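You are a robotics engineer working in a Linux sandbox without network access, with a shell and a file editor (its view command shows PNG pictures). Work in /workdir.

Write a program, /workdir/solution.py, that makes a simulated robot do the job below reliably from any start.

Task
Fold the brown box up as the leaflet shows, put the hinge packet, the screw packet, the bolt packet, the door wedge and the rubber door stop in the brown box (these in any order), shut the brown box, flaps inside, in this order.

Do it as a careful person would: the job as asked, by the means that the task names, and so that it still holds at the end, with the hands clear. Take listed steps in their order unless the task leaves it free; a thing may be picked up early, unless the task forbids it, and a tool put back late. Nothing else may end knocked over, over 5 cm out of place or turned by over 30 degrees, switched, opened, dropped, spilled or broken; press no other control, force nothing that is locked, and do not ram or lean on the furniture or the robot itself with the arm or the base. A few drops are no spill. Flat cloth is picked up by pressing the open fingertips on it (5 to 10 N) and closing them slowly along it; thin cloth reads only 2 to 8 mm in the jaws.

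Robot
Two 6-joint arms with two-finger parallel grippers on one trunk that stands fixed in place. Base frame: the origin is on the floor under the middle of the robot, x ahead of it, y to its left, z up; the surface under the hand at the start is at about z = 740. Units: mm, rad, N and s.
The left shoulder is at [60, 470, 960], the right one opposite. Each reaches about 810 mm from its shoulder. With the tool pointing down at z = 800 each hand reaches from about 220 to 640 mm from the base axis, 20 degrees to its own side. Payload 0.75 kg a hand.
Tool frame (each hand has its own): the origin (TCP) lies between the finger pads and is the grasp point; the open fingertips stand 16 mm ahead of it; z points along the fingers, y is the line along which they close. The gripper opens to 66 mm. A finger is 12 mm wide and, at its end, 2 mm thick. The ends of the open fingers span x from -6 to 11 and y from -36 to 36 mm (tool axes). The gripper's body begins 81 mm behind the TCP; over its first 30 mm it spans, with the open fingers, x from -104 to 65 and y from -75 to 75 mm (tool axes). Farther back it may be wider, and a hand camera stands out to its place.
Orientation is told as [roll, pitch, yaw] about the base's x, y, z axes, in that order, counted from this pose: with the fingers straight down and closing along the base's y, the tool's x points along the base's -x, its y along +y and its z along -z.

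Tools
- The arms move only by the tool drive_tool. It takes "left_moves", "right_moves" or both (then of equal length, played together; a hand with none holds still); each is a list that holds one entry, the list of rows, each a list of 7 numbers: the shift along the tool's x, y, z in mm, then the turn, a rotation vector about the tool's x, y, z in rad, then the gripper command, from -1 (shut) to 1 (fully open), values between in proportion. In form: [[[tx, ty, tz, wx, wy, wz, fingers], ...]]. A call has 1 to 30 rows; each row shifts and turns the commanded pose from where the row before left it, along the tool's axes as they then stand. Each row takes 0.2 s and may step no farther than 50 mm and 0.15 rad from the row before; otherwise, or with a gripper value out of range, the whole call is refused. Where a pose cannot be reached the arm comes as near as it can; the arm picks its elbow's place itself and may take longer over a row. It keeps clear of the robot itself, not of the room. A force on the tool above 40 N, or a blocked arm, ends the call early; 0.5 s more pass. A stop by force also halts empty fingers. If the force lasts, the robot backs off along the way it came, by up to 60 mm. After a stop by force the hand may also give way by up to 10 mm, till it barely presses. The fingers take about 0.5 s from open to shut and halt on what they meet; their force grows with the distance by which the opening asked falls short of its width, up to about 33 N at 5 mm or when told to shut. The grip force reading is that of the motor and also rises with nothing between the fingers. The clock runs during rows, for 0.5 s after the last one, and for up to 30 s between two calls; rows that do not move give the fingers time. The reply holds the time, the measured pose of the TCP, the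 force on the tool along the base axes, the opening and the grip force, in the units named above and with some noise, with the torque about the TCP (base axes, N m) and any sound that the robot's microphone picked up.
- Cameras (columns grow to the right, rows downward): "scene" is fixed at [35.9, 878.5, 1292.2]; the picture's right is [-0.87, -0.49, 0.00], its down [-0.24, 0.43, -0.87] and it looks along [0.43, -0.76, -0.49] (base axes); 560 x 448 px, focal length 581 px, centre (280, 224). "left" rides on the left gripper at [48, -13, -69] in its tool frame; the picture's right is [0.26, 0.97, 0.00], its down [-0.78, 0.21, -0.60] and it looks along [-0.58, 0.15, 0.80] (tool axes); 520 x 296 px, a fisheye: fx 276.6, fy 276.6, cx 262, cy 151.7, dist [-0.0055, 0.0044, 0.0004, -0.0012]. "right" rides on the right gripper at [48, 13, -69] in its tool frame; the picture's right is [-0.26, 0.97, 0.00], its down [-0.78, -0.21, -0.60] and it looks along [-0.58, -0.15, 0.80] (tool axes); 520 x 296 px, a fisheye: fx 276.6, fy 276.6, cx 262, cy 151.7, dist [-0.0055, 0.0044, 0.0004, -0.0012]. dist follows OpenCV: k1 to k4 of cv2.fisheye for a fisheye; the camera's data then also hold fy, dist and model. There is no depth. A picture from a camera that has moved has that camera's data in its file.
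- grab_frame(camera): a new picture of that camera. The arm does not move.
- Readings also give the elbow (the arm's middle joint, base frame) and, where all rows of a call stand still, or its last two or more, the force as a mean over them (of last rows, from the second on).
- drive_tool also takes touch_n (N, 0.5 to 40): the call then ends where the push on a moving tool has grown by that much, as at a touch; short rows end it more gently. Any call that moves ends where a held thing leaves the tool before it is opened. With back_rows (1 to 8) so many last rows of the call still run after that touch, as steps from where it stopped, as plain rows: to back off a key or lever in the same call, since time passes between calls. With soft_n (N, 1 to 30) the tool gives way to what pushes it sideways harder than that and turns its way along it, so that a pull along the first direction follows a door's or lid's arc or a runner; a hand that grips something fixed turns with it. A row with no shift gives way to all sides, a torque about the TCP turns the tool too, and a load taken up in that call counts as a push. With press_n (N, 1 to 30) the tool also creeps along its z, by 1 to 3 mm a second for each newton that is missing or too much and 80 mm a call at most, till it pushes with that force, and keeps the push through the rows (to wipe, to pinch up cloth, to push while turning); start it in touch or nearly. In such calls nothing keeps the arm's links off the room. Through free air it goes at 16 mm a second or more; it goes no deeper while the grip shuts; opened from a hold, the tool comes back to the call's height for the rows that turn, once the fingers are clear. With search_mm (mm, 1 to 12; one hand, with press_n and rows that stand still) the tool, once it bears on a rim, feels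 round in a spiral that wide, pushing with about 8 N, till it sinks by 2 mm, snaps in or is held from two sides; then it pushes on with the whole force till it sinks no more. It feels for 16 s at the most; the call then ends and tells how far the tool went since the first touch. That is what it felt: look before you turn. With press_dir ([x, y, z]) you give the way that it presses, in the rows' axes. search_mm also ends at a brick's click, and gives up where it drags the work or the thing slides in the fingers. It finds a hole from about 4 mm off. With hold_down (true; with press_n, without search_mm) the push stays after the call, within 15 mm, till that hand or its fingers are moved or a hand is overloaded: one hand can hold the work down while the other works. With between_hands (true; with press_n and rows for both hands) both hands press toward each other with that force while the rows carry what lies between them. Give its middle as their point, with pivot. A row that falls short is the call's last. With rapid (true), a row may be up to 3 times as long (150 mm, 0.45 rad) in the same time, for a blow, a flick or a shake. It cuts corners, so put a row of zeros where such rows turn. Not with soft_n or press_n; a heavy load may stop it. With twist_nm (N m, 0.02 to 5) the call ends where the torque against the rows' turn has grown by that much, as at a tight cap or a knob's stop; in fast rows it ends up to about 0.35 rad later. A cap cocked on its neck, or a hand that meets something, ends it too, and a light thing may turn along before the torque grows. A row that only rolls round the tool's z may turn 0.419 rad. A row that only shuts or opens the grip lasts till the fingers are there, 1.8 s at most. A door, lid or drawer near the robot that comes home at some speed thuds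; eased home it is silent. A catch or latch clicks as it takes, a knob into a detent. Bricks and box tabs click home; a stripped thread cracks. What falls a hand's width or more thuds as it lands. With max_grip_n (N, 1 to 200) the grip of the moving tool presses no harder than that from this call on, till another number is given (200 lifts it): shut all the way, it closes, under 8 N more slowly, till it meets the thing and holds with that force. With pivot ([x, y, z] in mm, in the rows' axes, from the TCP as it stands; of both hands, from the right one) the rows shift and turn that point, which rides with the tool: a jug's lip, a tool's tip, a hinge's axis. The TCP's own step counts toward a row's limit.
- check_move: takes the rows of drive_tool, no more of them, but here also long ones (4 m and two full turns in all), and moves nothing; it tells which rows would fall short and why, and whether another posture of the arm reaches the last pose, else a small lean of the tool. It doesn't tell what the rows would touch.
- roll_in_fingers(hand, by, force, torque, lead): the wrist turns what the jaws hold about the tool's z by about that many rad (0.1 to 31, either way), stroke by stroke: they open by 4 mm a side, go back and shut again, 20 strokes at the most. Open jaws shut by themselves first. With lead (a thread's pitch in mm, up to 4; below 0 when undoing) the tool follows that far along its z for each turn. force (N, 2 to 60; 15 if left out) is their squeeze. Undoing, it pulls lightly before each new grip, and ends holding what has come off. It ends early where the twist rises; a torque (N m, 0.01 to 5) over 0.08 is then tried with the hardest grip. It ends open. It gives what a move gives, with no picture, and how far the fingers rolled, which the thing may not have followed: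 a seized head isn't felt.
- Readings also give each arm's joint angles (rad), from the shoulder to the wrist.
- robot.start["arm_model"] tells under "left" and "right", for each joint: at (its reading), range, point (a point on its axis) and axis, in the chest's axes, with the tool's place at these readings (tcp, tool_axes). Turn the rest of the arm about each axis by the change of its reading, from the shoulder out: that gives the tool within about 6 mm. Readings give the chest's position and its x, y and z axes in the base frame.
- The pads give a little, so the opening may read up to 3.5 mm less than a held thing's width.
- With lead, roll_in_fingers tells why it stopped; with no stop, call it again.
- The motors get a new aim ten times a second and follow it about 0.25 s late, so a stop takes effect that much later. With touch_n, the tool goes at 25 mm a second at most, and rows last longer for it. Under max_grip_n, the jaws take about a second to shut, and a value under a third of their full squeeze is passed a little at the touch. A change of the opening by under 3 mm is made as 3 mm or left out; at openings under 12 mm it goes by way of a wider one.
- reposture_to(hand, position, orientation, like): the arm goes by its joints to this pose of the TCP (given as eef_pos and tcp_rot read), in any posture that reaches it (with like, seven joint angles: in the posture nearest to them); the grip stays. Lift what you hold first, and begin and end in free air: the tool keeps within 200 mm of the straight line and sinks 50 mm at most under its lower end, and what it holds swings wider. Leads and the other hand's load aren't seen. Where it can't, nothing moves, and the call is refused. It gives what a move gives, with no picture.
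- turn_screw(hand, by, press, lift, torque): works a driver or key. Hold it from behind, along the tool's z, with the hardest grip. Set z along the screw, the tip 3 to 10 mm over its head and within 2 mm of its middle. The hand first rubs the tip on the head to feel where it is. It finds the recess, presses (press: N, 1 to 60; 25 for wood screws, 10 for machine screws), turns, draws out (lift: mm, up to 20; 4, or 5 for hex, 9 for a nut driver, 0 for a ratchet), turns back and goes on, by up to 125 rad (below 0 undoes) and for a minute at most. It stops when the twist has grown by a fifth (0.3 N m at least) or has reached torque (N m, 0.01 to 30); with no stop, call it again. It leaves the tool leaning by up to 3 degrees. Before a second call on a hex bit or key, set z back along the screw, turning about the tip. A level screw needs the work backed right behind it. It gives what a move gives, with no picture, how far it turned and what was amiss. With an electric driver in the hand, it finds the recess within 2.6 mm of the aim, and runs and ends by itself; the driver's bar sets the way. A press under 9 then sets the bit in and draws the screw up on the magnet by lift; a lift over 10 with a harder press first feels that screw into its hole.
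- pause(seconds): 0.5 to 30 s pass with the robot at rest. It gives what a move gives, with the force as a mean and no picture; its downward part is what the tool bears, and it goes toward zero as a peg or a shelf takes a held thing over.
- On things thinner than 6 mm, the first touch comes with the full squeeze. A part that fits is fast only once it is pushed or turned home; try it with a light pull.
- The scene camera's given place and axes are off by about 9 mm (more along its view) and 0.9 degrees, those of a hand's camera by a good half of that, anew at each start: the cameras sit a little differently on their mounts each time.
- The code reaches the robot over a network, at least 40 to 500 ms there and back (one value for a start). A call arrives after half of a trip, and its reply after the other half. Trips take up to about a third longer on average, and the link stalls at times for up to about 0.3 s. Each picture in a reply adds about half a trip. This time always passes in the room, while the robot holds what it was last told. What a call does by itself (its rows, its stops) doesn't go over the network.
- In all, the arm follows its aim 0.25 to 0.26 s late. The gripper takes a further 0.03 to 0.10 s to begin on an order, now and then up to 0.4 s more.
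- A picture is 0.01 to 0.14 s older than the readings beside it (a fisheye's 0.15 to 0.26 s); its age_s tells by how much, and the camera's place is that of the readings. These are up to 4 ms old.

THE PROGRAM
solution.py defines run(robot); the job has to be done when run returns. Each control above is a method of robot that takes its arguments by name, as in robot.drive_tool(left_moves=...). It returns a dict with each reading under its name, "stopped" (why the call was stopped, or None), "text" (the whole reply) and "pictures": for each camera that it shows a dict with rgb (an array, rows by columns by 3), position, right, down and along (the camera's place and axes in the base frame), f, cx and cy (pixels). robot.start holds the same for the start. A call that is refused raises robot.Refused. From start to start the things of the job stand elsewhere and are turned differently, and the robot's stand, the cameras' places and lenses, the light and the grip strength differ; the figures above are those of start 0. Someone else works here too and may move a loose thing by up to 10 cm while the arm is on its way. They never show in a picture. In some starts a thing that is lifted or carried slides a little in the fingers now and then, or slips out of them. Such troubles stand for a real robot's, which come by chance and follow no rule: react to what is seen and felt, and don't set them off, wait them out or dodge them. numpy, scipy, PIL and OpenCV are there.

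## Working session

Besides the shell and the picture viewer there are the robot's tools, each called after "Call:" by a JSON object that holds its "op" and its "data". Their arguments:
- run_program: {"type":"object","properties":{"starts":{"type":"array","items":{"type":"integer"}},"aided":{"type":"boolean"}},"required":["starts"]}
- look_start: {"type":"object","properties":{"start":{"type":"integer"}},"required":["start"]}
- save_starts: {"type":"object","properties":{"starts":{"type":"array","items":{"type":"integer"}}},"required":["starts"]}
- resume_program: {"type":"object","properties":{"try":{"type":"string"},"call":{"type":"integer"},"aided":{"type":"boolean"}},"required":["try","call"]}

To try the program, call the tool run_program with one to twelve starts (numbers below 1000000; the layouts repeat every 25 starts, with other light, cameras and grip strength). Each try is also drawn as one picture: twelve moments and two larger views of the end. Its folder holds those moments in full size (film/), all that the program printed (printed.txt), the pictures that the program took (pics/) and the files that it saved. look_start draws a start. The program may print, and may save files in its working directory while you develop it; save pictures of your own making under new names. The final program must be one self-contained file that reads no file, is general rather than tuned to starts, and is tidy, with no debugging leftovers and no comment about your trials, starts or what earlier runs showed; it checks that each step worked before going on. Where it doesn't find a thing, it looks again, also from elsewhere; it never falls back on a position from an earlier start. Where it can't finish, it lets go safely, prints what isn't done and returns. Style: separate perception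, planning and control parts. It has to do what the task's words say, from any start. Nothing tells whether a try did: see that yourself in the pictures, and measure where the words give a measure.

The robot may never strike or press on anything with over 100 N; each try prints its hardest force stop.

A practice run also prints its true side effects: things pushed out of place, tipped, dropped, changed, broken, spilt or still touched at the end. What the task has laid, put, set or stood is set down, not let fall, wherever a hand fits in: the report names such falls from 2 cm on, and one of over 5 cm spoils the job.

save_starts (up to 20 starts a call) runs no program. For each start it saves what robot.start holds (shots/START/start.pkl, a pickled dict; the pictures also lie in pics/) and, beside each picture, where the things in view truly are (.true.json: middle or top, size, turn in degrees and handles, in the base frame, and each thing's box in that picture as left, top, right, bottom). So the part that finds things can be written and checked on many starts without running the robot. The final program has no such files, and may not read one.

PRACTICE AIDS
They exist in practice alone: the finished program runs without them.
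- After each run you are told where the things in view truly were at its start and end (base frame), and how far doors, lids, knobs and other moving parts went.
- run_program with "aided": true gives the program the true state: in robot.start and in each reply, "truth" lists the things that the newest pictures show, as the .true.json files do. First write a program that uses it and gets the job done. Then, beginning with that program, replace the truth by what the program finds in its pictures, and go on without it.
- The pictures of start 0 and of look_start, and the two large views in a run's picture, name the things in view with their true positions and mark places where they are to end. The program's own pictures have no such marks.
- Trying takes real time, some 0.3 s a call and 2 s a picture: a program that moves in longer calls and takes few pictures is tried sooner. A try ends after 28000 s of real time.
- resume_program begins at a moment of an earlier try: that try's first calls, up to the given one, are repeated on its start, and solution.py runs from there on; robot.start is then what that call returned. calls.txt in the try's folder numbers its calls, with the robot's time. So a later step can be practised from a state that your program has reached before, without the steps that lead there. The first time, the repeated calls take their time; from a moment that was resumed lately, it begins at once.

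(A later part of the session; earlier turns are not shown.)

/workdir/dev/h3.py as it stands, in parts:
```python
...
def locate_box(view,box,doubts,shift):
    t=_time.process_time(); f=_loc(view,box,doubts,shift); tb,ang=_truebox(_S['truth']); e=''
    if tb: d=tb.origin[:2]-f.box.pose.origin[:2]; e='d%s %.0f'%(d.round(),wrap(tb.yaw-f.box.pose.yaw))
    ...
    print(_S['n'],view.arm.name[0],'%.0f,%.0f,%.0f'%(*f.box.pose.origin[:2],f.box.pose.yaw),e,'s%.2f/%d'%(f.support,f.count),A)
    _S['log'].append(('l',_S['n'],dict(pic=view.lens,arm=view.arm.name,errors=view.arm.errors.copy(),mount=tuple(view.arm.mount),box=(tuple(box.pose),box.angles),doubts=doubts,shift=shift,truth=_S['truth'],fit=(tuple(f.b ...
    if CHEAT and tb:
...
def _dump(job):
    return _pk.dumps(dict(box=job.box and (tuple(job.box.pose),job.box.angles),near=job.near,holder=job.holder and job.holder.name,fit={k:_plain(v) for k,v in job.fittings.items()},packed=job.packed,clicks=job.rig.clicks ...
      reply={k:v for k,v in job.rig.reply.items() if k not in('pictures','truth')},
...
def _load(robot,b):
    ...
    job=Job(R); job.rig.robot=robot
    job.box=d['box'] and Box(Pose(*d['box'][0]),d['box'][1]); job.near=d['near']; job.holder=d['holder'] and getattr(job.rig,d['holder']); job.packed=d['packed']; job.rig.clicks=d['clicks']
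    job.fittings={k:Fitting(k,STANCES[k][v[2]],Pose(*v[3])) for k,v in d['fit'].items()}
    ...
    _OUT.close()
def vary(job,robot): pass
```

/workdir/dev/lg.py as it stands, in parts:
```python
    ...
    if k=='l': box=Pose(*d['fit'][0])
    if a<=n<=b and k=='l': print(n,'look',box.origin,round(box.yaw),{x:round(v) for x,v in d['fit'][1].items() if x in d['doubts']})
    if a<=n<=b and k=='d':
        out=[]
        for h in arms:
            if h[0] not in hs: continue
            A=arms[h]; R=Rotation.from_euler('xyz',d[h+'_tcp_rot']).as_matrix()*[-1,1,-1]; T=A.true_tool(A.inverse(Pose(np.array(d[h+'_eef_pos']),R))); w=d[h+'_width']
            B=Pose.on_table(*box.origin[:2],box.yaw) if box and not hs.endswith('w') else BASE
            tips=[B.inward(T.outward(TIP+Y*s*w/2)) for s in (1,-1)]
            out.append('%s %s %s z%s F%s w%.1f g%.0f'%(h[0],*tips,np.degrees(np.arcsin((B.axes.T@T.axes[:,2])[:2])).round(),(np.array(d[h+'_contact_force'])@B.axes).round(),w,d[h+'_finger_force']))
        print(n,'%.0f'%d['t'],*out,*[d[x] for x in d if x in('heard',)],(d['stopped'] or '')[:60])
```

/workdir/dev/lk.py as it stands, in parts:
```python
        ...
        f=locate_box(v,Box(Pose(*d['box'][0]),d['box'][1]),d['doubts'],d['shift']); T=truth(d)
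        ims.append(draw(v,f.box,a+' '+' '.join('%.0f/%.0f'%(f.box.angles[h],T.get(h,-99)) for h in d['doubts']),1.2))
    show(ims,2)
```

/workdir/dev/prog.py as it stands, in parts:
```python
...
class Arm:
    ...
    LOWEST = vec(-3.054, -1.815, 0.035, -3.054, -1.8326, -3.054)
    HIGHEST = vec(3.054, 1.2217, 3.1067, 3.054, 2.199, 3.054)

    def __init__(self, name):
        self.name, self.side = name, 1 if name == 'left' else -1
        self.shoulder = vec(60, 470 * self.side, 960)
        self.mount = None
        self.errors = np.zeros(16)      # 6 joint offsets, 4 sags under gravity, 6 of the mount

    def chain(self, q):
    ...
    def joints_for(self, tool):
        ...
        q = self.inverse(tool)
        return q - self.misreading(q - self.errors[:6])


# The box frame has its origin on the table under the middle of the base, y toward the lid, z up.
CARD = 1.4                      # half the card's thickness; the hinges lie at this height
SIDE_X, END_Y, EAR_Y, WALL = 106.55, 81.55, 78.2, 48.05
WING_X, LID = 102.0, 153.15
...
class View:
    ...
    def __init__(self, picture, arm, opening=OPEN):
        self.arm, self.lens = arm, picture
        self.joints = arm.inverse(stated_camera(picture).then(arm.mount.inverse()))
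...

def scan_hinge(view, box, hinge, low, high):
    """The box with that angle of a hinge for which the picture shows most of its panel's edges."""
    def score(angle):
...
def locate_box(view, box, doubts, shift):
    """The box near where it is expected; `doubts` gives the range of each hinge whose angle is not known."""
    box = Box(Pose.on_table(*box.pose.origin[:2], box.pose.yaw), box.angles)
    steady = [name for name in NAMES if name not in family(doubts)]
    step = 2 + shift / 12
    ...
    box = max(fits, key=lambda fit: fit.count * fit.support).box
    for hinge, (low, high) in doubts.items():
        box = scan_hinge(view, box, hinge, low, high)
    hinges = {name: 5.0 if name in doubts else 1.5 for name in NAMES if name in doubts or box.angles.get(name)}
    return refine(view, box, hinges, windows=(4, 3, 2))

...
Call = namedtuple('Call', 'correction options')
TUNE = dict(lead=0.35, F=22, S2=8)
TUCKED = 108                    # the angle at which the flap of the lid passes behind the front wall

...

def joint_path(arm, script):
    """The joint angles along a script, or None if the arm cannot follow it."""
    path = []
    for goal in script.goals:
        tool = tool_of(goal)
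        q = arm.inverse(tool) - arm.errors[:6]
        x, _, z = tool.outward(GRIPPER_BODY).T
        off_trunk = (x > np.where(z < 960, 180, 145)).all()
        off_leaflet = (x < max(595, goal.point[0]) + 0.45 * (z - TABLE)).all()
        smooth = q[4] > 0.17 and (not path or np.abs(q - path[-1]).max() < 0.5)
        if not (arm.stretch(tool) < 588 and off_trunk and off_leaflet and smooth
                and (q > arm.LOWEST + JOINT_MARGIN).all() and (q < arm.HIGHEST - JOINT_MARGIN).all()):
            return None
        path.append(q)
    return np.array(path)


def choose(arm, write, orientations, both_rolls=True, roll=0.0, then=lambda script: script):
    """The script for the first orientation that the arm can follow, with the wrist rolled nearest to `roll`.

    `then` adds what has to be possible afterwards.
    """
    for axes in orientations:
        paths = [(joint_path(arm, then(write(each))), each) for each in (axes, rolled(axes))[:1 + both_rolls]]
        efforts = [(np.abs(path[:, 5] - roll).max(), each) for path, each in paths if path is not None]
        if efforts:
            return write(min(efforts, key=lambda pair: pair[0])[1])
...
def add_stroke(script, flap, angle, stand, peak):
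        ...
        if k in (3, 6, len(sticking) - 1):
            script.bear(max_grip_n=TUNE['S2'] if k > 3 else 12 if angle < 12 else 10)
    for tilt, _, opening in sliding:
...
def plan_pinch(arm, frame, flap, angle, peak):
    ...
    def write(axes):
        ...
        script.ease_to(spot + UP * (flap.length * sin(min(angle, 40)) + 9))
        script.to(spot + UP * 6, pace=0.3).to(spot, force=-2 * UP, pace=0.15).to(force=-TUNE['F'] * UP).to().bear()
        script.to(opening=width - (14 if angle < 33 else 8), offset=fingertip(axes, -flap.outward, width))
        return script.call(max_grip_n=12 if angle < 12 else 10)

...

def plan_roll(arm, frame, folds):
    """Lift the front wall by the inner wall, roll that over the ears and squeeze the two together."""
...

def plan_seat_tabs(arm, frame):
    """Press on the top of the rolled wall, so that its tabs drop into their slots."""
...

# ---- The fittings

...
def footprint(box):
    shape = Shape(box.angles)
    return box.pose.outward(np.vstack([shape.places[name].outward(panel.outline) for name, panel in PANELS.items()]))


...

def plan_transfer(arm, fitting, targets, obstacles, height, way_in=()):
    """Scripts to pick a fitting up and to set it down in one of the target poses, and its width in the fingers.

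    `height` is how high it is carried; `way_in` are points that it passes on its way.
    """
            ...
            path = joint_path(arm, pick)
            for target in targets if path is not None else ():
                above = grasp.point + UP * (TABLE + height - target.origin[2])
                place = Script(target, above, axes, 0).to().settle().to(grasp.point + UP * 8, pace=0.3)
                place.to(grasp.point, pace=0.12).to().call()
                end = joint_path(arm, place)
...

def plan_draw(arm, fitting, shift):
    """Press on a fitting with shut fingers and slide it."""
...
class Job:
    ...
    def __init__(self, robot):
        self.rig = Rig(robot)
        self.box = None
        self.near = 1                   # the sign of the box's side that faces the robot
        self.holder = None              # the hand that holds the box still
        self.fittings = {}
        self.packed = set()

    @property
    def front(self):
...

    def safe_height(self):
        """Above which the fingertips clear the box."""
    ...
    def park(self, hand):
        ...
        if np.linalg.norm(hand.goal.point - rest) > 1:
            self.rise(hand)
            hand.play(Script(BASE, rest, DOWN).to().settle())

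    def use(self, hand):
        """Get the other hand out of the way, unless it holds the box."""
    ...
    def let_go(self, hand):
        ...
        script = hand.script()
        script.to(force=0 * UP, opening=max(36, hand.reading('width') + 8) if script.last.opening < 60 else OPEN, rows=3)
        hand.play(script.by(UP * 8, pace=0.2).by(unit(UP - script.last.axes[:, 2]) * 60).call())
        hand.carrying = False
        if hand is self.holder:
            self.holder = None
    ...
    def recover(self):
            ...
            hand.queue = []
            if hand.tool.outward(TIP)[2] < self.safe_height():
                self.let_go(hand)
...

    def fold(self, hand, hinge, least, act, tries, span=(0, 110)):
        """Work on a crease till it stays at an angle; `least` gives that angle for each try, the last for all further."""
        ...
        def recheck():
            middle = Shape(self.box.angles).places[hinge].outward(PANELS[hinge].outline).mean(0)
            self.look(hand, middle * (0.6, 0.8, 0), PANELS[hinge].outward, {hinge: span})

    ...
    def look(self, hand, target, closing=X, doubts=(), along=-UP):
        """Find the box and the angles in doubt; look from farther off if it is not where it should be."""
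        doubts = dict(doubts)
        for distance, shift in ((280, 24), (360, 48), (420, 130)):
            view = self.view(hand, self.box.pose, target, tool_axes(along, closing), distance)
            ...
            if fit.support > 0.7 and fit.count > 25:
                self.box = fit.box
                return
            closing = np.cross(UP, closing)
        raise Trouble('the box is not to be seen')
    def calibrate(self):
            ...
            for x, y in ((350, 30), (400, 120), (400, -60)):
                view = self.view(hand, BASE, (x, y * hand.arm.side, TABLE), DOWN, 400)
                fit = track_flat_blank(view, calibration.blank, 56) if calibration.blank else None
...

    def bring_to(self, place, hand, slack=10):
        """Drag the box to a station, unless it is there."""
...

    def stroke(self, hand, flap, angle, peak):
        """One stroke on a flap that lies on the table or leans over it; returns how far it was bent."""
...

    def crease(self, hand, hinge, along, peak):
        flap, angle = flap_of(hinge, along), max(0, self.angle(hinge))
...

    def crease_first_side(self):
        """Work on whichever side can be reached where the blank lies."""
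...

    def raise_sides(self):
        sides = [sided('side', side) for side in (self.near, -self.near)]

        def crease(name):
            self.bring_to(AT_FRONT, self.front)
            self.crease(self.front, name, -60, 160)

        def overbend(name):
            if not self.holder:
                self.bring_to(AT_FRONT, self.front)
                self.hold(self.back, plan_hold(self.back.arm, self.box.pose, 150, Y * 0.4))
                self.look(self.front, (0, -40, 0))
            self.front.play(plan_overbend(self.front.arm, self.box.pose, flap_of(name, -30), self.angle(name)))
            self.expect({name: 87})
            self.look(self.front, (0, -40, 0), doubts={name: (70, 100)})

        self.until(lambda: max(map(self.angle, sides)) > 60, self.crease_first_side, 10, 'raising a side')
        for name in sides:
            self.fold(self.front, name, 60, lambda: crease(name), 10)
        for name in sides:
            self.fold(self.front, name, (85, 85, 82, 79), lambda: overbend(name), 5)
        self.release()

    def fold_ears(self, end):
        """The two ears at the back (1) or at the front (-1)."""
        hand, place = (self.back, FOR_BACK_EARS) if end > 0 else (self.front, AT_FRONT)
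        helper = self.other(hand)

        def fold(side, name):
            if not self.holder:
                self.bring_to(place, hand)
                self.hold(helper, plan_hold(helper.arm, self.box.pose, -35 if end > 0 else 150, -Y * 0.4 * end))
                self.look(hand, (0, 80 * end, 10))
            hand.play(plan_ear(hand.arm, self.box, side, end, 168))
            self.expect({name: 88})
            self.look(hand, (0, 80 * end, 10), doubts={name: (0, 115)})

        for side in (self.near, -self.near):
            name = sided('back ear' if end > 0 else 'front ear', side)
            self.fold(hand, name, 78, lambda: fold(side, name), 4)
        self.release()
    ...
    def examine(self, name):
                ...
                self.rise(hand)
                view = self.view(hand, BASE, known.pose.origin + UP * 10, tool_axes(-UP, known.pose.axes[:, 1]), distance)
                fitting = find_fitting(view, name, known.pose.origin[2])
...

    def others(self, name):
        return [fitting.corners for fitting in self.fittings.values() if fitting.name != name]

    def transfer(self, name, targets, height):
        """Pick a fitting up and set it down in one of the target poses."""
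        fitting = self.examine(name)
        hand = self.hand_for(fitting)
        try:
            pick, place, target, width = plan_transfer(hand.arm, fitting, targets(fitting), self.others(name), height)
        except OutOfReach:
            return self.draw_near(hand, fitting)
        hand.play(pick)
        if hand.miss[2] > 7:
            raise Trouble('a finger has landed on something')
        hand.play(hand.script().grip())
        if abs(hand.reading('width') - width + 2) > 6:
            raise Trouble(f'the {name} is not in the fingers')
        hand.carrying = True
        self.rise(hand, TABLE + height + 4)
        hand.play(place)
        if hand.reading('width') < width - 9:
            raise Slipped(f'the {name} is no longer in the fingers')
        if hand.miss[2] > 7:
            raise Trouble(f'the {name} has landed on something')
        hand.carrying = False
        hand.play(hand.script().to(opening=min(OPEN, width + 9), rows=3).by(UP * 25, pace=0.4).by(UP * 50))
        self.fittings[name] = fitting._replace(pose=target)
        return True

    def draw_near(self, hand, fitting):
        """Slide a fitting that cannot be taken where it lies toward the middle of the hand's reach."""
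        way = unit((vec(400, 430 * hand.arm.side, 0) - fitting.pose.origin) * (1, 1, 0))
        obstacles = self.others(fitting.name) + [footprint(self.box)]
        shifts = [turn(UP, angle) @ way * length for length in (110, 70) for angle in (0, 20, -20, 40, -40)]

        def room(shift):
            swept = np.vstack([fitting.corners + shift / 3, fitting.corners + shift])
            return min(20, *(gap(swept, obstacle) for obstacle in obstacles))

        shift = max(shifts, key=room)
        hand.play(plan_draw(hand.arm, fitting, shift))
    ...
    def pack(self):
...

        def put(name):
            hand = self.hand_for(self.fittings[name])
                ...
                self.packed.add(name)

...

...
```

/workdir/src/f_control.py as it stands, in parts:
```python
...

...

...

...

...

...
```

```bash
cd /workdir; cat > dev/ed.py <<'E'
def sub(path,a,b,n=1):
    path='/workdir/src/'+{'a':'a_head','c':'c_model','d':'d_vision','e':'e_plan','f':'f_control','h':'h_job','H':'../dev/h3'}[path]+'.py'
    s=open(path).read(); assert s.count(a)>=1,(path,a); open(path,'w').write(s.replace(a,b,n))
def cut(path,a,b,new):
    p='/workdir/src/'+{'a':'a_head','c':'c_model','d':'d_vision','e':'e_plan','f':'f_control','h':'h_job','H':'../dev/h3'}[path]+'.py'
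    s=open(p).read(); i=s.index(a); j=s.index(b,i) if b else len(s); open(p,'w').write(s[:i]+new+s[j:])
E
cd dev; python3 - <<'E'
from ed import *
# ---- arm model: give
sub('a',"""    HIGHEST = vec(3.054, 1.2217, 3.1067, 3.054, 2.199, 3.054)
""","""    HIGHEST = vec(3.054, 1.2217, 3.1067, 3.054, 2.199, 3.054)
    STIFFNESS = vec(75, 250, 220, 50, 50, 20)       # N m / rad
""")
sub('a',"""        return q - self.misreading(q - self.errors[:6])
""","""        return q - self.misreading(q - self.errors[:6])

    def give(self, q, force, lever):
        \"\"\"How far the joints yield when a point at `lever` from the TCP pushes with a force.\"\"\"
        return self.jacobian(q).T @ np.r_[force, np.cross(lever, force)] / 1000 / self.STIFFNESS
""")
sub('a',"""        self.mount = None
""","""        self.mount = None
        self.trunk = 181.0              # the least x to which the gripper's body may be sent
""")
sub('f',"""    STIFFNESS = vec(75, 250, 220, 50, 50, 20)                       # N m / rad
""","")
sub('f',"""        self.push_gain = 1.0            # the same for the force, as a factor
""","""        self.push_gain = 1.0            # the same for the force, as a factor
        self.lead = np.zeros(6)         # by how much the command is ahead to overcome friction
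""")
cut('f',"        lead = self.heading * friction","        self.goal = goal","""        self.lead = self.heading * friction * np.interp(-goal.force[2], (4, 12), (0.9, 0.75))
        if not goal.force.any():
            self.push_gain = 1.0
        give = self.arm.give(q, goal.force * (1, 1, self.push_gain), goal.axes @ goal.offset)
        self.queue.append((self.arm.forward(q + give + self.lead + self.DROOP * load + self.bias), goal.opening))
""")
cut('f',"    def bear(self):","    def rows(self",'''    def bear(self):
        """Correct the downward push by the force that the hand feels, less what its own friction takes."""
        friction = np.linalg.solve(self.arm.jacobian(self.joints).T, self.arm.STIFFNESS * self.lead * 1000)
        wanted, felt = -self.goal.force[2], self.reading('contact_force')[2] + np.clip(friction[2], -7, 7)
        self.push_gain = np.clip(self.push_gain + 0.8 * np.clip(wanted - felt, -8, 8) / wanted, 0.5, 1.6)

''')
cut('f',"    def _travel(self","    def prepare(self",'''    def _travel(self, goal):
        """Queue a move along a straight line in the joints, lifted where the fingertips would dip or meet the box."""
        start, end, opening = tool_of(self.goal), tool_of(goal), self.goal.opening
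        q0, q1 = self.arm.inverse(start), self.arm.inverse(end)
        angle = max(np.linalg.norm(rotvec_of(start.axes.T @ end.axes)), np.abs(q1 - q0).max())
        count = int(np.ceil(max(np.linalg.norm(end.origin - start.origin) / 38, angle / 0.13) - 1e-3))
        heights = start.outward(TIP)[2], end.outward(TIP)[2]
        for k in range(count + 1) if count > 1 else ():
            tool = self.arm.forward(q0 + (q1 - q0) * k / count)
            tip = tool.outward(TIP)
            tip[0] = max(tip[0], min(280, start.outward(TIP)[0], end.outward(TIP)[0]))
            height = max(tip[2], np.interp(k, (0, count), heights), headroom(self.rig.obstacle, tip))
            if 0 < k < count or height > tip[2] + 8:
                self._queue(Goal(vec(*tip[:2], height), tool.axes, TIP, np.zeros(3),
                                 np.interp(k, (0, min(count, 4)), (opening, goal.opening))))
        if count or opening != goal.opening:
            self._queue(goal)

''')
cut('f',"    def run(self, max_grip_n","    def together",'''    def hear(self, reply):
        self.clicks += str(reply.get('heard', '')).count('click')
        return reply

    def run(self, max_grip_n=200, **options):
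        """Play what the hands have queued."""
        while hands := [hand for hand in self.hands if hand.queue]:
            paths = self._within_row_limits(hands)
            moves = {f'{hand.name}_moves': [hand.rows(path[:30])] for hand, path in zip(hands, paths)}
            self.reply = self.hear(self.robot.drive_tool(**moves, max_grip_n=max_grip_n, **options))
            if self.reply['stopped']:
                self._after_stop(dict(zip(hands, paths)))
                continue
            for hand, path in zip(hands, paths):
                hand.command, hand.queue = path[:30][-1][0], path[30:]
            for hand in hands:
                self._check_reach(hand)

    def _after_stop(self, paths):
        """A stop sets both commands to where the hands are. Go on if it was only card that slid from the fingers."""
        stop = self.reply['stopped']
        slid = 'left the tool' in stop
        lost = any(hand.reading('width') < hand.carrying - 9 for hand in paths)
        if lost or not slid:
            for hand in self.hands:
                hand.resync()
            raise (Slipped if lost else Blocked)(stop)
        done = int(re.search(r'row (\\d+)', stop).group(1))
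        for hand in self.hands:
            hand.command = hand.read_pose
            if hand in paths:
                hand.queue = paths[hand][min(done, len(paths[hand]) - 1):]
            else:
                hand.insist()

    def _check_reach(self, hand):
        """Keep farther off the robot's body from now on if that was in the way; give up if the hand fell far short."""
        for note in (text for key, text in self.reply.items() if key.startswith(hand.name) and 'out of reach' in key):
            if 'body' in note:
                hand.arm.trunk += 4
            if max(map(float, re.findall(r'short by ([\\d.]+) mm', note)), default=99) > 8:
                hand.resync()
                raise Blocked(f'the {hand.name} hand fell short in {note}')

''')
sub('f',"""            self._queue(self.goal)
            self.rig.run()
""","""            self.insist()
            self.rig.run()
""")
sub('f',"    def _travel(self",'''    def insist(self):
        """Queue the present goal once more."""
        self._queue(self.goal)

    def _travel(self''')
sub('f',"        self.carrying = False\n","        self.carrying = 0.0             # the width of the fitting in the fingers\n")
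sub('f',"        self.clicks = 0\n","        self.clicks = 0\n        self.obstacle = np.zeros((1, 3))        # points of the box, which travelling hands keep above\n")
sub('f',"self.rig.robot.grab_frame(camera=self.name)['pictures']","self.rig.hear(self.rig.robot.grab_frame(camera=self.name))['pictures']")
# ---- planning
cut('e',"def joint_path(arm","def choose(",'''def joint_path(arm, script):
    """The joint angles along a script, or None if the arm cannot follow it."""
    path = []
    for goal in script.goals:
        tool = tool_of(goal)
        q = arm.inverse(tool) - arm.errors[:6]
        x, _, z = tool.outward(GRIPPER_BODY).T
        off_leaflet = (x < max(595, goal.point[0]) + 0.45 * (z - TABLE)).all()
        if x.min() < arm.trunk + 30:
            sent = arm.joints_for(tool) + arm.give(q, goal.force, goal.axes @ goal.offset)
            x, _, z = arm.forward(sent).outward(GRIPPER_BODY).T
        off_trunk = (x > arm.trunk - 36 * (z > 960)).all()
        smooth = q[4] > 0.17 and (not path or np.abs(q - path[-1]).max() < 0.5)
        if not (arm.stretch(tool) < 588 and off_trunk and off_leaflet and smooth
                and (q > arm.LOWEST + JOINT_MARGIN).all() and (q < arm.HIGHEST - JOINT_MARGIN).all()):
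            return None
        path.append(q)
    return np.array(path)


def headroom(obstacle, tip):
    """How high the fingertips have to be here to pass over the obstacle's points."""
    return np.max(obstacle[:, 2] + 22 - 1.5 * np.maximum(0, np.linalg.norm(obstacle[:, :2] - tip[:2], axis=1) - 60))


''')
sub('e',"TUNE = dict(lead=0.35, F=22, S2=8)\n","")
sub('e',"max_grip_n=TUNE['S2'] if k > 3","max_grip_n=8 if k > 3")
sub('e',".to(force=-TUNE['F'] * UP).to().bear()",".to(force=-21 * UP).to().call()")
sub('e',"        return script.call(max_grip_n=12 if angle < 12 else 10)","        return script.bear(max_grip_n=12 if angle < 12 else 10)")
cut('e',"def plan_roll(","def plan_seat_tabs",'''def lock_wall(script, hand):
    """Go on from where the inner wall points down: squeeze it to the front wall and push it into its slots."""
    script.to((0, -63, 9), **hand(0, 20), force=0 * UP, rows=4).to((0, -63, 19), force=4 * UP, rows=3).call()
    script.to((0, -77, 19), opening=0, offset=TIP, force=0 * UP, rows=5).to(rows=2).call(max_grip_n=18)
    script.to((0, -77, 13), force=-26 * UP).to(rows=3).call(max_grip_n=18)
    return script.to((0, -77, 9), force=0 * UP, rows=3).to(opening=OPEN, rows=4).by(UP * 85).call()


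def plan_roll(arm, frame, wall, folds):
    """Lift the front wall, roll the inner wall over the ears and lock it.

    A lying wall is lifted by its inner wall. One that has sprung back is pushed up from behind.
    """
    def write(axes):
        def hand(tilt, opening):
            return dict(axes=turn(X, tilt) @ axes, opening=opening, offset=fingertip(axes, Y, opening))

        if wall > 25:
            behind = vec(0, -END_Y - WALL * cos(wall) - 14 + OPEN, 24)
            script = Script(frame, behind + UP * 90, **hand(0, OPEN)).ease_to(behind + UP * 50).to(behind, pace=0.4)
            script.to((0, -85 + OPEN, 34), force=Y * 5, pace=0.15).call()
            bent = min(folds, 115)
            point = on_inner_wall(90, bent, 48) - UP * 8
            script.to(point, **hand(0, point[1] + 79), force=0 * UP, rows=4).call(max_grip_n=14)
            for bent in np.linspace(bent, 150, 7)[1:]:
                point = on_inner_wall(90, bent, 48) - UP * 6
                script.to(point, **hand(0, point[1] + 77), force=-12 * UP, pace=0.12)
            return lock_wall(script.call(max_grip_n=14), hand)

        start = vec(0, on_inner_wall(0, folds)[1] - 18, 3)
        script = Script(frame, start + UP * 90, **hand(38, 0)).ease_to(start + UP * 20)
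        script.to(start, pace=0.17).by(Y * 23, pace=0.17)
        for angle in range(0, 91, 5):
            bent, tilt = folds + np.interp(angle, (0, 10, 90), (10, 22, 25)), np.interp(angle, (15, 70), (38, 0))
            point = (on_inner_wall(angle, bent) - 3 * front_ray(angle + bent + 90)
                     - np.interp(angle, (0, 60, 90), (24, 22, 12.7)) * front_ray(min(angle + bent, 107 - tilt)))
            script.to(np.maximum(point, (-np.inf, -np.inf, 3)), **hand(tilt, np.interp(angle, (50, 85), (0, OPEN))), pace=0.35)
        script.call()
        for bent in np.linspace(bent, 132, 12)[1:]:
            point = on_inner_wall(92, bent, 32) - 3 * front_ray(182 + bent)
            script.to(point, **hand(0, max(np.interp(bent, (80, 120), (OPEN, 0)), point[1] + 85)), pace=0.23)
        script.to((0, -49, 16), **hand(0, 32), force=-8 * UP, pace=0.12)
        script.to((0, -51, 7), **hand(0, 30), force=-5 * UP, pace=0.12).to(rows=2).call()
        return lock_wall(script, hand)

    return choose(arm, write, swung(tool_axes(-UP, Y), 8))


''')
sub('e',"""    shape = Shape(box.angles)
    return box.pose.outward(np.vstack([shape.places[name].outward(panel.outline) for name, panel in PANELS.items()]))
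""","""    return box.pose.outward(Shape(box.angles).edge_points(slice(None, None, 3)))
""")
sub('e',"def plan_transfer(arm, fitting, targets, obstacles, height, way_in=()):","def plan_transfer(arm, fitting, targets, obstacles, height):")
sub('e',"`height` is how high it is carried; `way_in` are points that it passes on its way.","`height` is how high it arrives over the target. A round thing is set down with the fingers closing along the target's y.")
sub('e',"""            for target in targets if path is not None else ():
""","""            for target in targets if path is not None else ():
                if fitting.is_round:
                    target = target.then(Pose(np.zeros(3), turn(UP, 90 - Pose(0, grasp.axes[:, [1, 0, 2]]).yaw)))
""")
# ---- vision
sub('d',"""                value = (read(view.warmth, -1) - read(view.warmth, 1)) / 0.12 \\
                    * ramp(read(view.chroma, -2) - read(view.chroma, 2), 0.04, 0.12) * ramp(read(view.brightness, 3), 0.2, 0.3)
""","""                by_colour = (read(view.warmth, -1) - read(view.warmth, 1)) / 0.12 \\
                    * ramp(read(view.chroma, -2) - read(view.chroma, 2), 0.04, 0.12)
                by_glare = (read(view.light, -1) - read(view.light, 1)) / 0.3 \\
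                    * ramp(read(view.rgb[..., 1], -2), 205, 225) * ramp(read(view.chroma, -2), 0.08, 0.12)
                value = np.maximum(by_colour, by_glare) * ramp(read(view.brightness, 3), 0.2, 0.3)
""")
cut('d',"\ndef scan_hinge","    box = Box(Pose.on_table(*box.pose.origin[:2], box.pose.yaw), box.angles)",'''def likeliest(view, box, options):
    """The box with those hinge angles, out of some options, for which the picture shows most of the panels' edges."""
    def score(angles):
        trial = Box(box.pose, {**box.angles, **angles})
        edges = Edges(view, trial, family(angles))
        if not len(edges.chosen):
            return 0
        worth = vec(1, 0.6, 0)[edges.kind] * edges.unhidden(trial)
        surprise = max(min(40, abs(angle - box.angles.get(hinge, 0))) for hinge, angle in angles.items())
        return np.sum((edges.support(trial) - 0.45) * worth) - (surprise / 25) ** 2

    return Box(box.pose, {**box.angles, **max(options, key=score)})


def between(hinge, low, high):
    return [{hinge: angle} for angle in np.arange(low, high + 1, 2.5)]


def locate_box(view, box, doubts, shift):
    """The box near where it is expected. Each of the `doubts` is a list of options for some hinge angles."""
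    unsure = {hinge for options in doubts for hinge in options[0]}
''')
sub('d',"if name not in family(doubts)]","if name not in family(unsure)]")
cut('d',"    for hinge, (low, high) in doubts.items():","    return refine(view, box, hinges, windows=(4","""    for options in doubts:
        box = likeliest(view, box, options)
    hinges = {name: 5.0 if name in unsure else 1.5 for name in NAMES if name in unsure or box.angles.get(name)}
""")
sub('H',"    t=_time.process_time(); f=_loc(view,box,doubts,shift);","    t=_time.process_time(); f=_loc(view,box,doubts,shift); D=doubts; doubts={h for o in doubts for h in o[0]};")
sub('H',"doubts=doubts,shift","doubts=D,w=view.opening,shift")
sub('d',"self.arm, self.lens = arm, picture","self.arm, self.lens, self.opening = arm, picture, opening")
E
sed -i "s/for h in d\['doubts'\]/for o in d['doubts'] for h in o[0]/" lk.py; sed -i "s/if x in d\['doubts'\]/if any(x in o[0] for o in d['doubts'])/" lg.py
```

```text
(no output)
```

```bash
cd /workdir/dev; python3 - <<'E'
from ed import *
sub('h',"""        self.box = None
        self.near""","""        self._box = None
        self.near""")
sub('h',"""        self.fittings = {}
        self.packed = set()

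""","""        self.fittings = {}              # those that are still to be packed, as last seen
        self.packed = {}                # those in the box, with their poses in its frame

    @property
    def box(self):
        return self._box

    @box.setter
    def box(self, box):
        self._box, self.rig.obstacle = box, footprint(box)

""")
cut('h',"    def safe_height(self):","    def use(self",'''    def rise(self, hand, height):
        lift = height - hand.goal.point[2]
        if lift > 0:
            inward = unit((hand.arm.shoulder - hand.goal.point) * (1, 1, 0)) * max(0, hand.arm.stretch(tool_of(hand.goal)) - 550)
            hand.play(hand.script().by(UP * min(lift, 45)).by(UP * max(0, lift - 45) + inward))

    def park(self, hand):
        rest = vec(340, 400 * hand.arm.side, 970)
        if np.linalg.norm(hand.goal.point - rest) > 1:
            self.rise(hand, TABLE + 70)
            hand.play(Script(BASE, rest, DOWN))

''')
sub('h',"        hand.carrying = False\n        if hand is self.holder","        hand.carrying = 0.0\n        if hand is self.holder")
sub('h',"opening=max(36, hand.reading('width') + 8) if script.last.opening < 60 else OPEN, rows=3)","opening=min(OPEN, max(36, hand.reading('width') + 12)), rows=3)")
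sub('h',"            if hand.tool.outward(TIP)[2] < self.safe_height():","            tip = hand.tool.outward(TIP)\n            if tip[2] < max(TABLE + 70, headroom(self.rig.obstacle, tip)) or hand is self.holder:")
sub('h',"PANELS[hinge].outward, {hinge: span})","PANELS[hinge].outward, [between(hinge, 0, 110)])")
sub('h',"tries, span=(0, 110)):","tries):")
sub('h',"        doubts = dict(doubts)\n","")
sub('h',"""                self.box = fit.box
                return
            closing""","""                self.box = fit.box
                return view
            closing""")
cut('h',"    def bring_to(","    def stroke(",'''    def arrange(self, place, hand, plan=lambda box: None):
        """Drag the box to a station, or as near to it as lets a plan be carried out, unless it stands well."""
        def works(pose):
            try:
                plan(Box(pose, self.box.angles))
            except OutOfReach:
                return False
            return True

        def stands_well():
            off = self.station(place).inverse().then(self.box.pose)
            return abs(off.origin[0]) < 32 and abs(off.origin[1]) < 22 and abs(off.yaw) < 6 and works(self.box.pose)

        for _ in range(3):
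            if stands_well():
                return
            self.release()
            spots = {shift: self.station((place[0] + shift, place[1])) for shift in range(-30, 37, 6)}
            good = {shift for shift, spot in spots.items() if works(spot)}
            best = min(list(spots)[1:-1], key=lambda shift: abs(shift) - 100 * (shift in good)
                       - 30 * len(good & {shift - 6, shift + 6}))
            for dragger in (hand, self.other(hand)):
                try:
                    script = plan_drag(dragger.arm, self.box, spots[best])
                    break
                except OutOfReach:
                    continue
            else:
                return
            self.use(dragger).play(script)
            self.box = Box(spots[best], self.box.angles)
            self.look(hand, (0, -30 if hand is self.front else 110, 0))

''')
cut('h',"    def crease(self","    def crease_first_side",'''    def crease(self, hand, hinge, along, peak, place=None):
        """A stroke on a flap, with the box at a station if one is given, and a look at the result."""
        flap = flap_of(hinge, along)
        if place:
            self.arrange(place, hand, lambda box: plan_pinch(hand.arm, box.pose, flap, max(0, self.angle(hinge)), peak))
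        angle = max(0, self.angle(hinge))
        rest = max(angle, rest_after(self.stroke(hand, flap, angle, peak)))
        self.expect({hinge: rest})
        self.look(hand, flap.hinge, flap.outward, [between(hinge, max(0, angle - 10), rest + 15)],
                  -UP - flap.outward * 0.3 * (rest < 55))

''')
cut('h',"    def raise_sides(self):","    # ---- The fittings",'''    def raise_sides(self):
        hand, helper = self.front, self.back
        sides = [sided('side', side) for side in (self.near, -self.near)]

        def overbend(name):
            def plan(box):
                return plan_overbend(hand.arm, box.pose, flap_of(name, -30), self.angle(name))

            self.arrange(AT_FRONT, hand, plan)
            if not self.holder:
                self.hold(helper, plan_hold(helper.arm, self.box.pose, 150, Y * 0.4))
                self.look(hand, (0, -40, 0))
            hand.play(plan(self.box))
            self.expect({name: 87})
            self.look(hand, (0, -40, 0), doubts=[between(name, 70, 100)])

        self.until(lambda: max(map(self.angle, sides)) > 60, self.crease_first_side, 12, 'raising a side',
                   lambda: self.look(hand, (0, 0, 0), doubts=[between(name, 0, 80) for name in sides]))
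        for name in sides:
            self.fold(hand, name, 60, lambda: self.crease(hand, name, -60, 160, AT_FRONT), 12)
        for name in sides:
            self.fold(hand, name, (84, 84, 82, 79), lambda: overbend(name), 5)
        self.release()

    def fold_ears(self, end):
        """The two ears at the back (1) or at the front (-1)."""
        hand, place = (self.back, FOR_BACK_EARS) if end > 0 else (self.front, AT_FRONT)
        helper = self.other(hand)

        def fold(side, name):
            self.arrange(place, hand, lambda box: plan_ear(hand.arm, box, side, end, 168))
            if not self.holder:
                self.hold(helper, plan_hold(helper.arm, self.box.pose, -35 if end > 0 else 150, -Y * 0.4 * end))
                self.look(hand, (0, 80 * end, 10))
            hand.play(plan_ear(hand.arm, self.box, side, end, 168))
            self.expect({name: 86})
            self.look(hand, (0, 80 * end, 10), doubts=[between(name, 0, 115)])

        for side in (self.near, -self.near):
            name = sided('back ear' if end > 0 else 'front ear', side)
            self.fold(hand, name, (78, 78, 72), lambda: fold(side, name), 5)
        self.release()

    def roll_front_wall(self):
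        hand, helper = self.front, self.back
        hinges = ('front wall', 'wall top', 'inner wall')
        rolled_up = dict(zip(hinges, (90, 87, 93)))

        def folds():
            return self.angle('wall top') + self.angle('inner wall')

        def look_at_top():
            options = [dict(zip(hinges, (0, total * 0.8, total * 0.2))) for total in range(0, 50, 3)]
            self.look(hand, (0, -140, 0), X, [options], -UP + Y * 0.3)

        def crease():
            flap = flap_of('wall top', 0)
            self.arrange(AT_FRONT, hand, lambda box: plan_pinch(hand.arm, box.pose, flap, 0, 130))
            self.stroke(hand, flap, max(0, folds()), 130)
            look_at_top()

        def look_at_wall():
            options = [dict(zip(hinges, (wall, total * share, total * (1 - share)))) for wall in range(0, 61, 10)
                       for total, share in ((15, 0.9), (30, 0.8), (50, 0.7), (75, 0.6), (100, 0.5), (115, 0.45))]
            self.look(hand, (0, -70, 20), doubts=[[rolled_up] + options])

        def roll():
            def plan(box):
                return plan_roll(hand.arm, box.pose, self.angle('front wall'), folds())

            self.arrange(AT_FRONT, hand, plan)
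            self.hold(helper, plan_hold(helper.arm, self.box.pose, 35, Y * 0.6, 36))
            self.look(hand, (0, -130, 0))
            hand.play(plan(self.box))
            self.release()
            self.expect(rolled_up)
            look_at_wall()
            for _ in range(2):
                if self.rig.clicks < 2 and self.angle('front wall') > 80:
                    hand.play(plan_seat_tabs(hand.arm, self.box.pose))
                    look_at_wall()

        self.until(lambda: folds() > 13, crease, 6, 'creasing the top of the front wall', look_at_top)
        self.until(lambda: self.angle('front wall') > 80, roll, 4, 'rolling the front wall', look_at_wall)
        if self.rig.clicks < 2:
            print('The front wall stands, but its tabs have not been heard to click home.')

    def fold_lid_flaps(self):
        for name, along, peak, least in ((sided('lid wing', self.near), 24, 175, (90, 90, 90, 90, 90, 90, 86)),
                                         (sided('lid wing', -self.near), 34, 175, (90, 90, 90, 90, 90, 90, 90, 90, 86)),
                                         ('lid flap', 0, 128, 58)):
            self.fold(self.back, name, least, lambda: self.crease(self.back, name, along, peak, AT_BACK), 12)

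    def steady(self):
        self.hold(self.front, plan_steady(self.front.arm, self.box, self.near))

    def look_at_lid(self):
        """With the lid anywhere between lying and upright."""
        options = [{'back wall': wall, 'lid': lid} for wall in range(0, 61, 5) for lid in range(0, wall + 1, 8)]
        self.look(self.front, (0, 60, 40), X, [options])

    def raise_back_wall(self):
        def lift():
            self.arrange(FOR_SHUTTING, self.front, lambda box: plan_break_back_wall(self.back.arm, box, self.near))
            if not self.holder:
                self.steady()
                self.look(self.back, (0, 190, 0))
            self.back.play(plan_break_back_wall(self.back.arm, self.box, self.near))
            self.expect({'back wall': 22})
            self.look(self.back, (0, 170, 40), doubts=[between('back wall', 0, 50)])

        def stand_up():
            if not self.holder:
                self.arrange(FOR_SHUTTING, self.front)
                self.steady()
            script = push_lid(plan_raise_lid(self.back.arm, self.box, 112).call(), 112, 45, 0)
            self.back.play(script.by(Y * 50).by(UP * 60))
            self.expect({'back wall': 44, 'lid': 4})
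            self.release()
            self.look_at_lid()

        self.until(lambda: self.angle('back wall') > 14, lift, 4, 'lifting the lid', self.look_at_lid)
        self.until(lambda: self.angle('back wall') > 33, stand_up, 3, 'raising the back wall', self.look_at_lid)

    def shut(self):
        front, back = self.front, self.back

        def look():
            options = [{'back wall': wall, 'lid': lid} for wall in (45, 55, 70, 88) for lid in range(wall - 45, wall + 6, 6)]
            self.look(front, (0, -40, 40), X, [options], back_ray(-60))

        def attempt():
            self.arrange(FOR_SHUTTING, front)
            self.steady()
            back.play(plan_raise_lid(back.arm, self.box, 135))
            self.release()
            front.play(Script(self.box.pose, (0, -150, 130), from_the_front(45)))
            back.play(push_lid(back.script(self.box.pose), 135, 157, 3))
            self.holder = back
            self.expect({'back wall': 89, 'lid': 67})
            fit = locate_box(front.view(), self.box, [between('lid', 55, 75), between('lid flap', 50, 90)], 18)
            if fit.support > 0.6:
                self.box = fit.box
            front.play(plan_tuck(front.arm, self.box))
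            lid = self.angle('lid')
            self.rig.together({front: follow_flap(front.script(self.box.pose), self.box, lid, lid + 12),
                               back: push_lid(back.script(self.box.pose), 157, 169, 4)})
            front.play(front.script(self.box.pose).by((0, -12, 4), force=0 * UP, pace=0.3).by((0, -50, 40)))
            script = push_lid(back.script(self.box.pose), 169, 181, 8).to(rows=2).call()
            back.play(script.to(force=0 * UP).by(UP * 20, pace=0.15).by(UP * 80))
            self.holder = None
            self.expect({'back wall': 88, 'lid': 91, 'lid flap': 86})
            look()

        self.until(lambda: self.angle('back wall') + self.angle('lid') > 174, attempt, 3, 'shutting the lid', look)

''')
sub('h',"                    self.rise(hand)\n                    view = self.view(hand, BASE, (x","                    view = self.view(hand, BASE, (x")
sub('h',"                self.rise(hand)\n                view = self.view(hand, BASE, known","                view = self.view(hand, BASE, known")
cut('h',"    def others(self","    def draw_near",'''    def others(self, name):
        """The corners of all other fittings."""
        return ([fitting.corners for fitting in self.fittings.values() if fitting.name != name]
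                + [self.box.pose.outward(fitting.corners) for fitting in self.packed.values()])

    def is_inside(self, fitting):
        x, y, _ = self.box.pose.inward(fitting.corners).T
        return np.abs(x).max() < SIDE_X + 4 and -END_Y < y.min() and y.max() < END_Y + 2

    def set_down(self, hand, script, careful=True):
        """Carry what the hand holds to where a script ends, and let go of it if it is at the right height."""
        self.rise(hand, script.goals[-1].point[2] + 36)
        hand.play(script)
        if hand.reading('width') < hand.carrying - 9:
            raise Slipped('the fitting is no longer in the fingers')
        if careful and hand.miss[2] > 12:
            raise Trouble('the fitting has landed on something')
        opening, hand.carrying = min(OPEN, hand.carrying + 9), 0.0
        hand.play(hand.script().to(opening=opening, rows=3).by(UP * 25, pace=0.4).by(UP * 50))

    def transfer(self, name, targets, height):
        """Pick a fitting up and set it down in one of the target poses; True if that is done."""
        fitting = self.examine(name)
        hand = self.hand_for(fitting)
        obstacles = self.others(name) + (walls_of(self.box) if self.is_inside(fitting) else [])
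        try:
            move = plan_transfer(hand.arm, fitting, targets(fitting), obstacles, height)
        except OutOfReach:
            return self.is_inside(fitting) or self.draw_near(hand, fitting)
        hand.play(move.pick)
        if hand.miss[2] > 7:
            raise Trouble('a finger has landed on something')
        hand.play(hand.script().grip())
        if abs(hand.reading('width') - move.width + 2) > 6:
            raise Trouble(f'the {name} is not in the fingers')
        hand.carrying = move.width
        try:
            self.set_down(hand, move.place)
        except Slipped:
            self.fittings[name] = fitting._replace(pose=Pose(vec(*hand.tool.origin[:2], TABLE), fitting.pose.axes))
            raise
        except Trouble:
            self.set_down(hand, move.put_back, careful=False)
            raise
        self.fittings[name] = fitting._replace(pose=move.target)
        return True

''')
cut('h',"        def put(name):","    def steps(self",'''        def put(name):
            self.arrange(FOR_PACKING, self.front)
            if self.transfer(name, targets, 62):
                fitting = self.fittings[name]
                view = self.look(self.front, (0, 0, 10))
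                self.fittings[name] = fitting = find_fitting(view, name, TABLE + 2 * CARD) or fitting
                if self.is_inside(fitting):
                    self.packed[name] = self.fittings.pop(name)._replace(pose=self.box.pose.inverse().then(fitting.pose))

        for name in PLACES:
            self.until(lambda: name in self.packed, lambda: put(name), 6, f'packing the {name}', self.look_at_lid)

''')
cut('e',"def plan_transfer(","def plan_draw",'''def walls_of(box):
    shape = Shape(box.angles)
    return [box.pose.outward(shape.places[name].outward(PANELS[name].outline))
            for name in ('left side', 'right side', 'inner wall', 'left back ear', 'right back ear')]


Transfer = namedtuple('Transfer', 'pick place put_back target width')


def plan_transfer(arm, fitting, targets, obstacles, height):
    """Scripts to pick a fitting up, to set it down in one of the target poses, and to put it back.

    `height` is how high it arrives over the target. A round thing ends with the fingers closing along the target's y.
    """
    def set_down(grasp, axes, target, height):
        script = Script(target, grasp.point + UP * height, axes, 0).to().settle()
        return script.to(grasp.point + UP * 8, pace=0.3).to(grasp.point, pace=0.12).to().call()

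    for grasp in grasps(fitting):
        opening = next((each for each in (OPEN, grasp.width + 16, grasp.width + 8) if each <= OPEN and all(
            gap(finger, obstacle) > 2 for finger in finger_prints(fitting, grasp, each) for obstacle in obstacles)), None)
        if opening is None:
            continue
        spin = turn(UP, fitting.is_round * (90 - np.degrees(np.arctan2(grasp.axes[1, 1], grasp.axes[0, 1]))))
        options = []
        for axes in (grasp.axes, rolled(grasp.axes)):
            pick = Script(fitting.pose, grasp.point + UP * 70, axes, opening).ease_to(grasp.point + UP * 32)
            pick.to(grasp.point, pace=0.3).to().call()
            path = joint_path(arm, pick)
            for target in targets if path is not None else ():
                target = Pose(target.origin, target.axes @ spin)
                place = set_down(grasp, axes, target, TABLE + height - target.origin[2])
                end = joint_path(arm, place)
                if end is not None:
                    options.append((abs(path[0, 5]) + abs(end[0, 5] - path[0, 5]),
                                    Transfer(pick, place, set_down(grasp, axes, fitting.pose, 40), target, grasp.width)))
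        if options:
            return min(options, key=lambda option: option[0])[1]
    raise OutOfReach(f'the {arm.name} hand cannot take the {fitting.name}')


''')
sub('H',"packed=job.packed,","packed={k:_plain(v) for k,v in job.packed.items()},")
sub('H',"job.box=d['box'] and Box(Pose(*d['box'][0]),d['box'][1]);","job.box=Box(Pose(*d['box'][0]),d['box'][1]);")
sub('H',"job.packed=d['packed'];","job.packed={k:Fitting(k,STANCES[k][v[2]],Pose(*v[3])) for k,v in dict(d['packed']).items()};")
sub('H',"        return r\n    def grab_frame","""        if _S.get('k') in SPY:
            T=s.r.grab_frame(camera='scene').get('truth') or []; _S['n']+=1; b=[t for t in T if t['name']=='brown box']
            _S['log'].append(('s',_S['n'],' '.join(['%.0f,%.0f,%.0f y%.0f t%.0f'%(*t['centre'],t['yaw'],t['tilt']) for t in b]+['%s%.0f'%(_short(t['name'][10:]),t['now']) for t in T if 'now' in t and t['name'][10:] in SPY[_S['k']]])))
        return r
    def grab_frame""")
sub('H',"def vary(job,robot): pass","def vary(job,robot): pass\nSPY={}; LID=('back wall','lid','lid flap','left lid wing','right lid wing'); WALLS=('front wall','wall top','inner wall')")
E
python3 - <<'E'
s=open('/workdir/dev/lg.py').read()
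s=s.replace("    if a<=n<=b and k=='d':","    if a<=n<=b+1 and k=='s': print('      ->',d)\n    if a<=n<=b and k=='d':")
s=s.replace("if h[0] not in hs: continue","if h[0] not in hs or ('m' in hs and h not in d['st']): continue")
s=s.replace("print(n,'%.0f'%d['t'],*out,","print(n,*[re.sub(r' +',' ',re.sub(r'\\.(?=[] ])|(?<=\\[) +','',o)) for o in out],")
s=s.replace("tips=[B.inward(T.outward(TIP+Y*s*w/2)) for","tips=[B.inward(T.outward(TIP+Y*s*w/2)).round() for")
open('/workdir/dev/lg.py','w').write(s)
E
cd ..; grep -n "safe_height\|bring_to\|carrying = \(True\|False\)" src/*.py; ./mk.sh h3 "CHEAT=True; SPY={7:LID,9:LID}"; python3 -m pyflakes dev/prog.py 2>&1 | head; cat dev/b9.py | head -50 | cut -c1-200
```

```text
python3.13: No module named pyflakes
from dbg import *
import json
arms={h:Arm(h) for h in ('left','right')}
mt=pickle.load(open('/workdir/runs/051_start12/log.pkl','rb'))[3]
for h in arms: arms[h].mount=Pose(*mt[h])
def t(f,*a):
    try: r=f(*a)
    except OutOfReach: return 'NO'
    s=r[0] if isinstance(r,tuple) else r; p=joint_path(a[0],s); z=s.goals[0].axes[:,2]
    return '%.0f°q6[%.0f,%.0f]n%d'%(np.degrees(np.arccos(-z[2])),*np.degrees([p[:,5].min(),p[:,5].max()]),len(p))
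if __name__=='__main__':
  for near in (1,-1):
    F,B=(arms['left'],arms['right'])[::near]; S=lambda p,dx=0,dy=0:Pose.on_table(p[0]+dx,(p[1]+dy)*near,90+90*near)
    A={'right side':87,'left side':87}
    for dx,dy in ((0,0),(10,0),(-10,0)) if near>0 else ((0,0),):
        t0=time.time(); P1,P2,P3=S(AT_FRONT,dx,dy),S(AT_BACK,dx,dy),S(FOR_SHUTTING,dx,dy); print('near',near,dx)
        for s in (near,-near):
            print(' side',[t(plan_pinch,F,P1,flap_of(sided('side',s),-60),a,160) for a in (0,22,39)],t(plan_overbend,F,P1,flap_of(sided('side',s),-30),72),'ears',t(plan_ear,F,Box(P1,A),s,-1,168),t(pla
            print(' wing',[t(plan_pinch,B,P2,flap_of(sided('lid wing',s),30),a,175) for a in (0,15,37,72)])
        print(' hold',t(plan_hold,B,P1,150,Y*.4),t(plan_hold,F,P2,-35,-Y*.4),t(plan_hold,B,P1,35,Y*.6),'top',t(plan_pinch,F,P1,flap_of('wall top',0),0,130),'roll',t(plan_roll,F,P1,24),t(plan_seat_tabs
        A2={**A,'right lid wing':95,'left lid wing':95,'lid flap':68,'back wall':0}
        print(' drag',t(plan_drag,F,Box(P1,A),P2),t(plan_drag,B,Box(P1,A),P2),'lid',t(plan_steady,F,Box(P3,A2),near),t(plan_break_back_wall,B,Box(P3,A2),near),t(plan_raise_lid,B,Box(P3,{**A2,'back wal
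```

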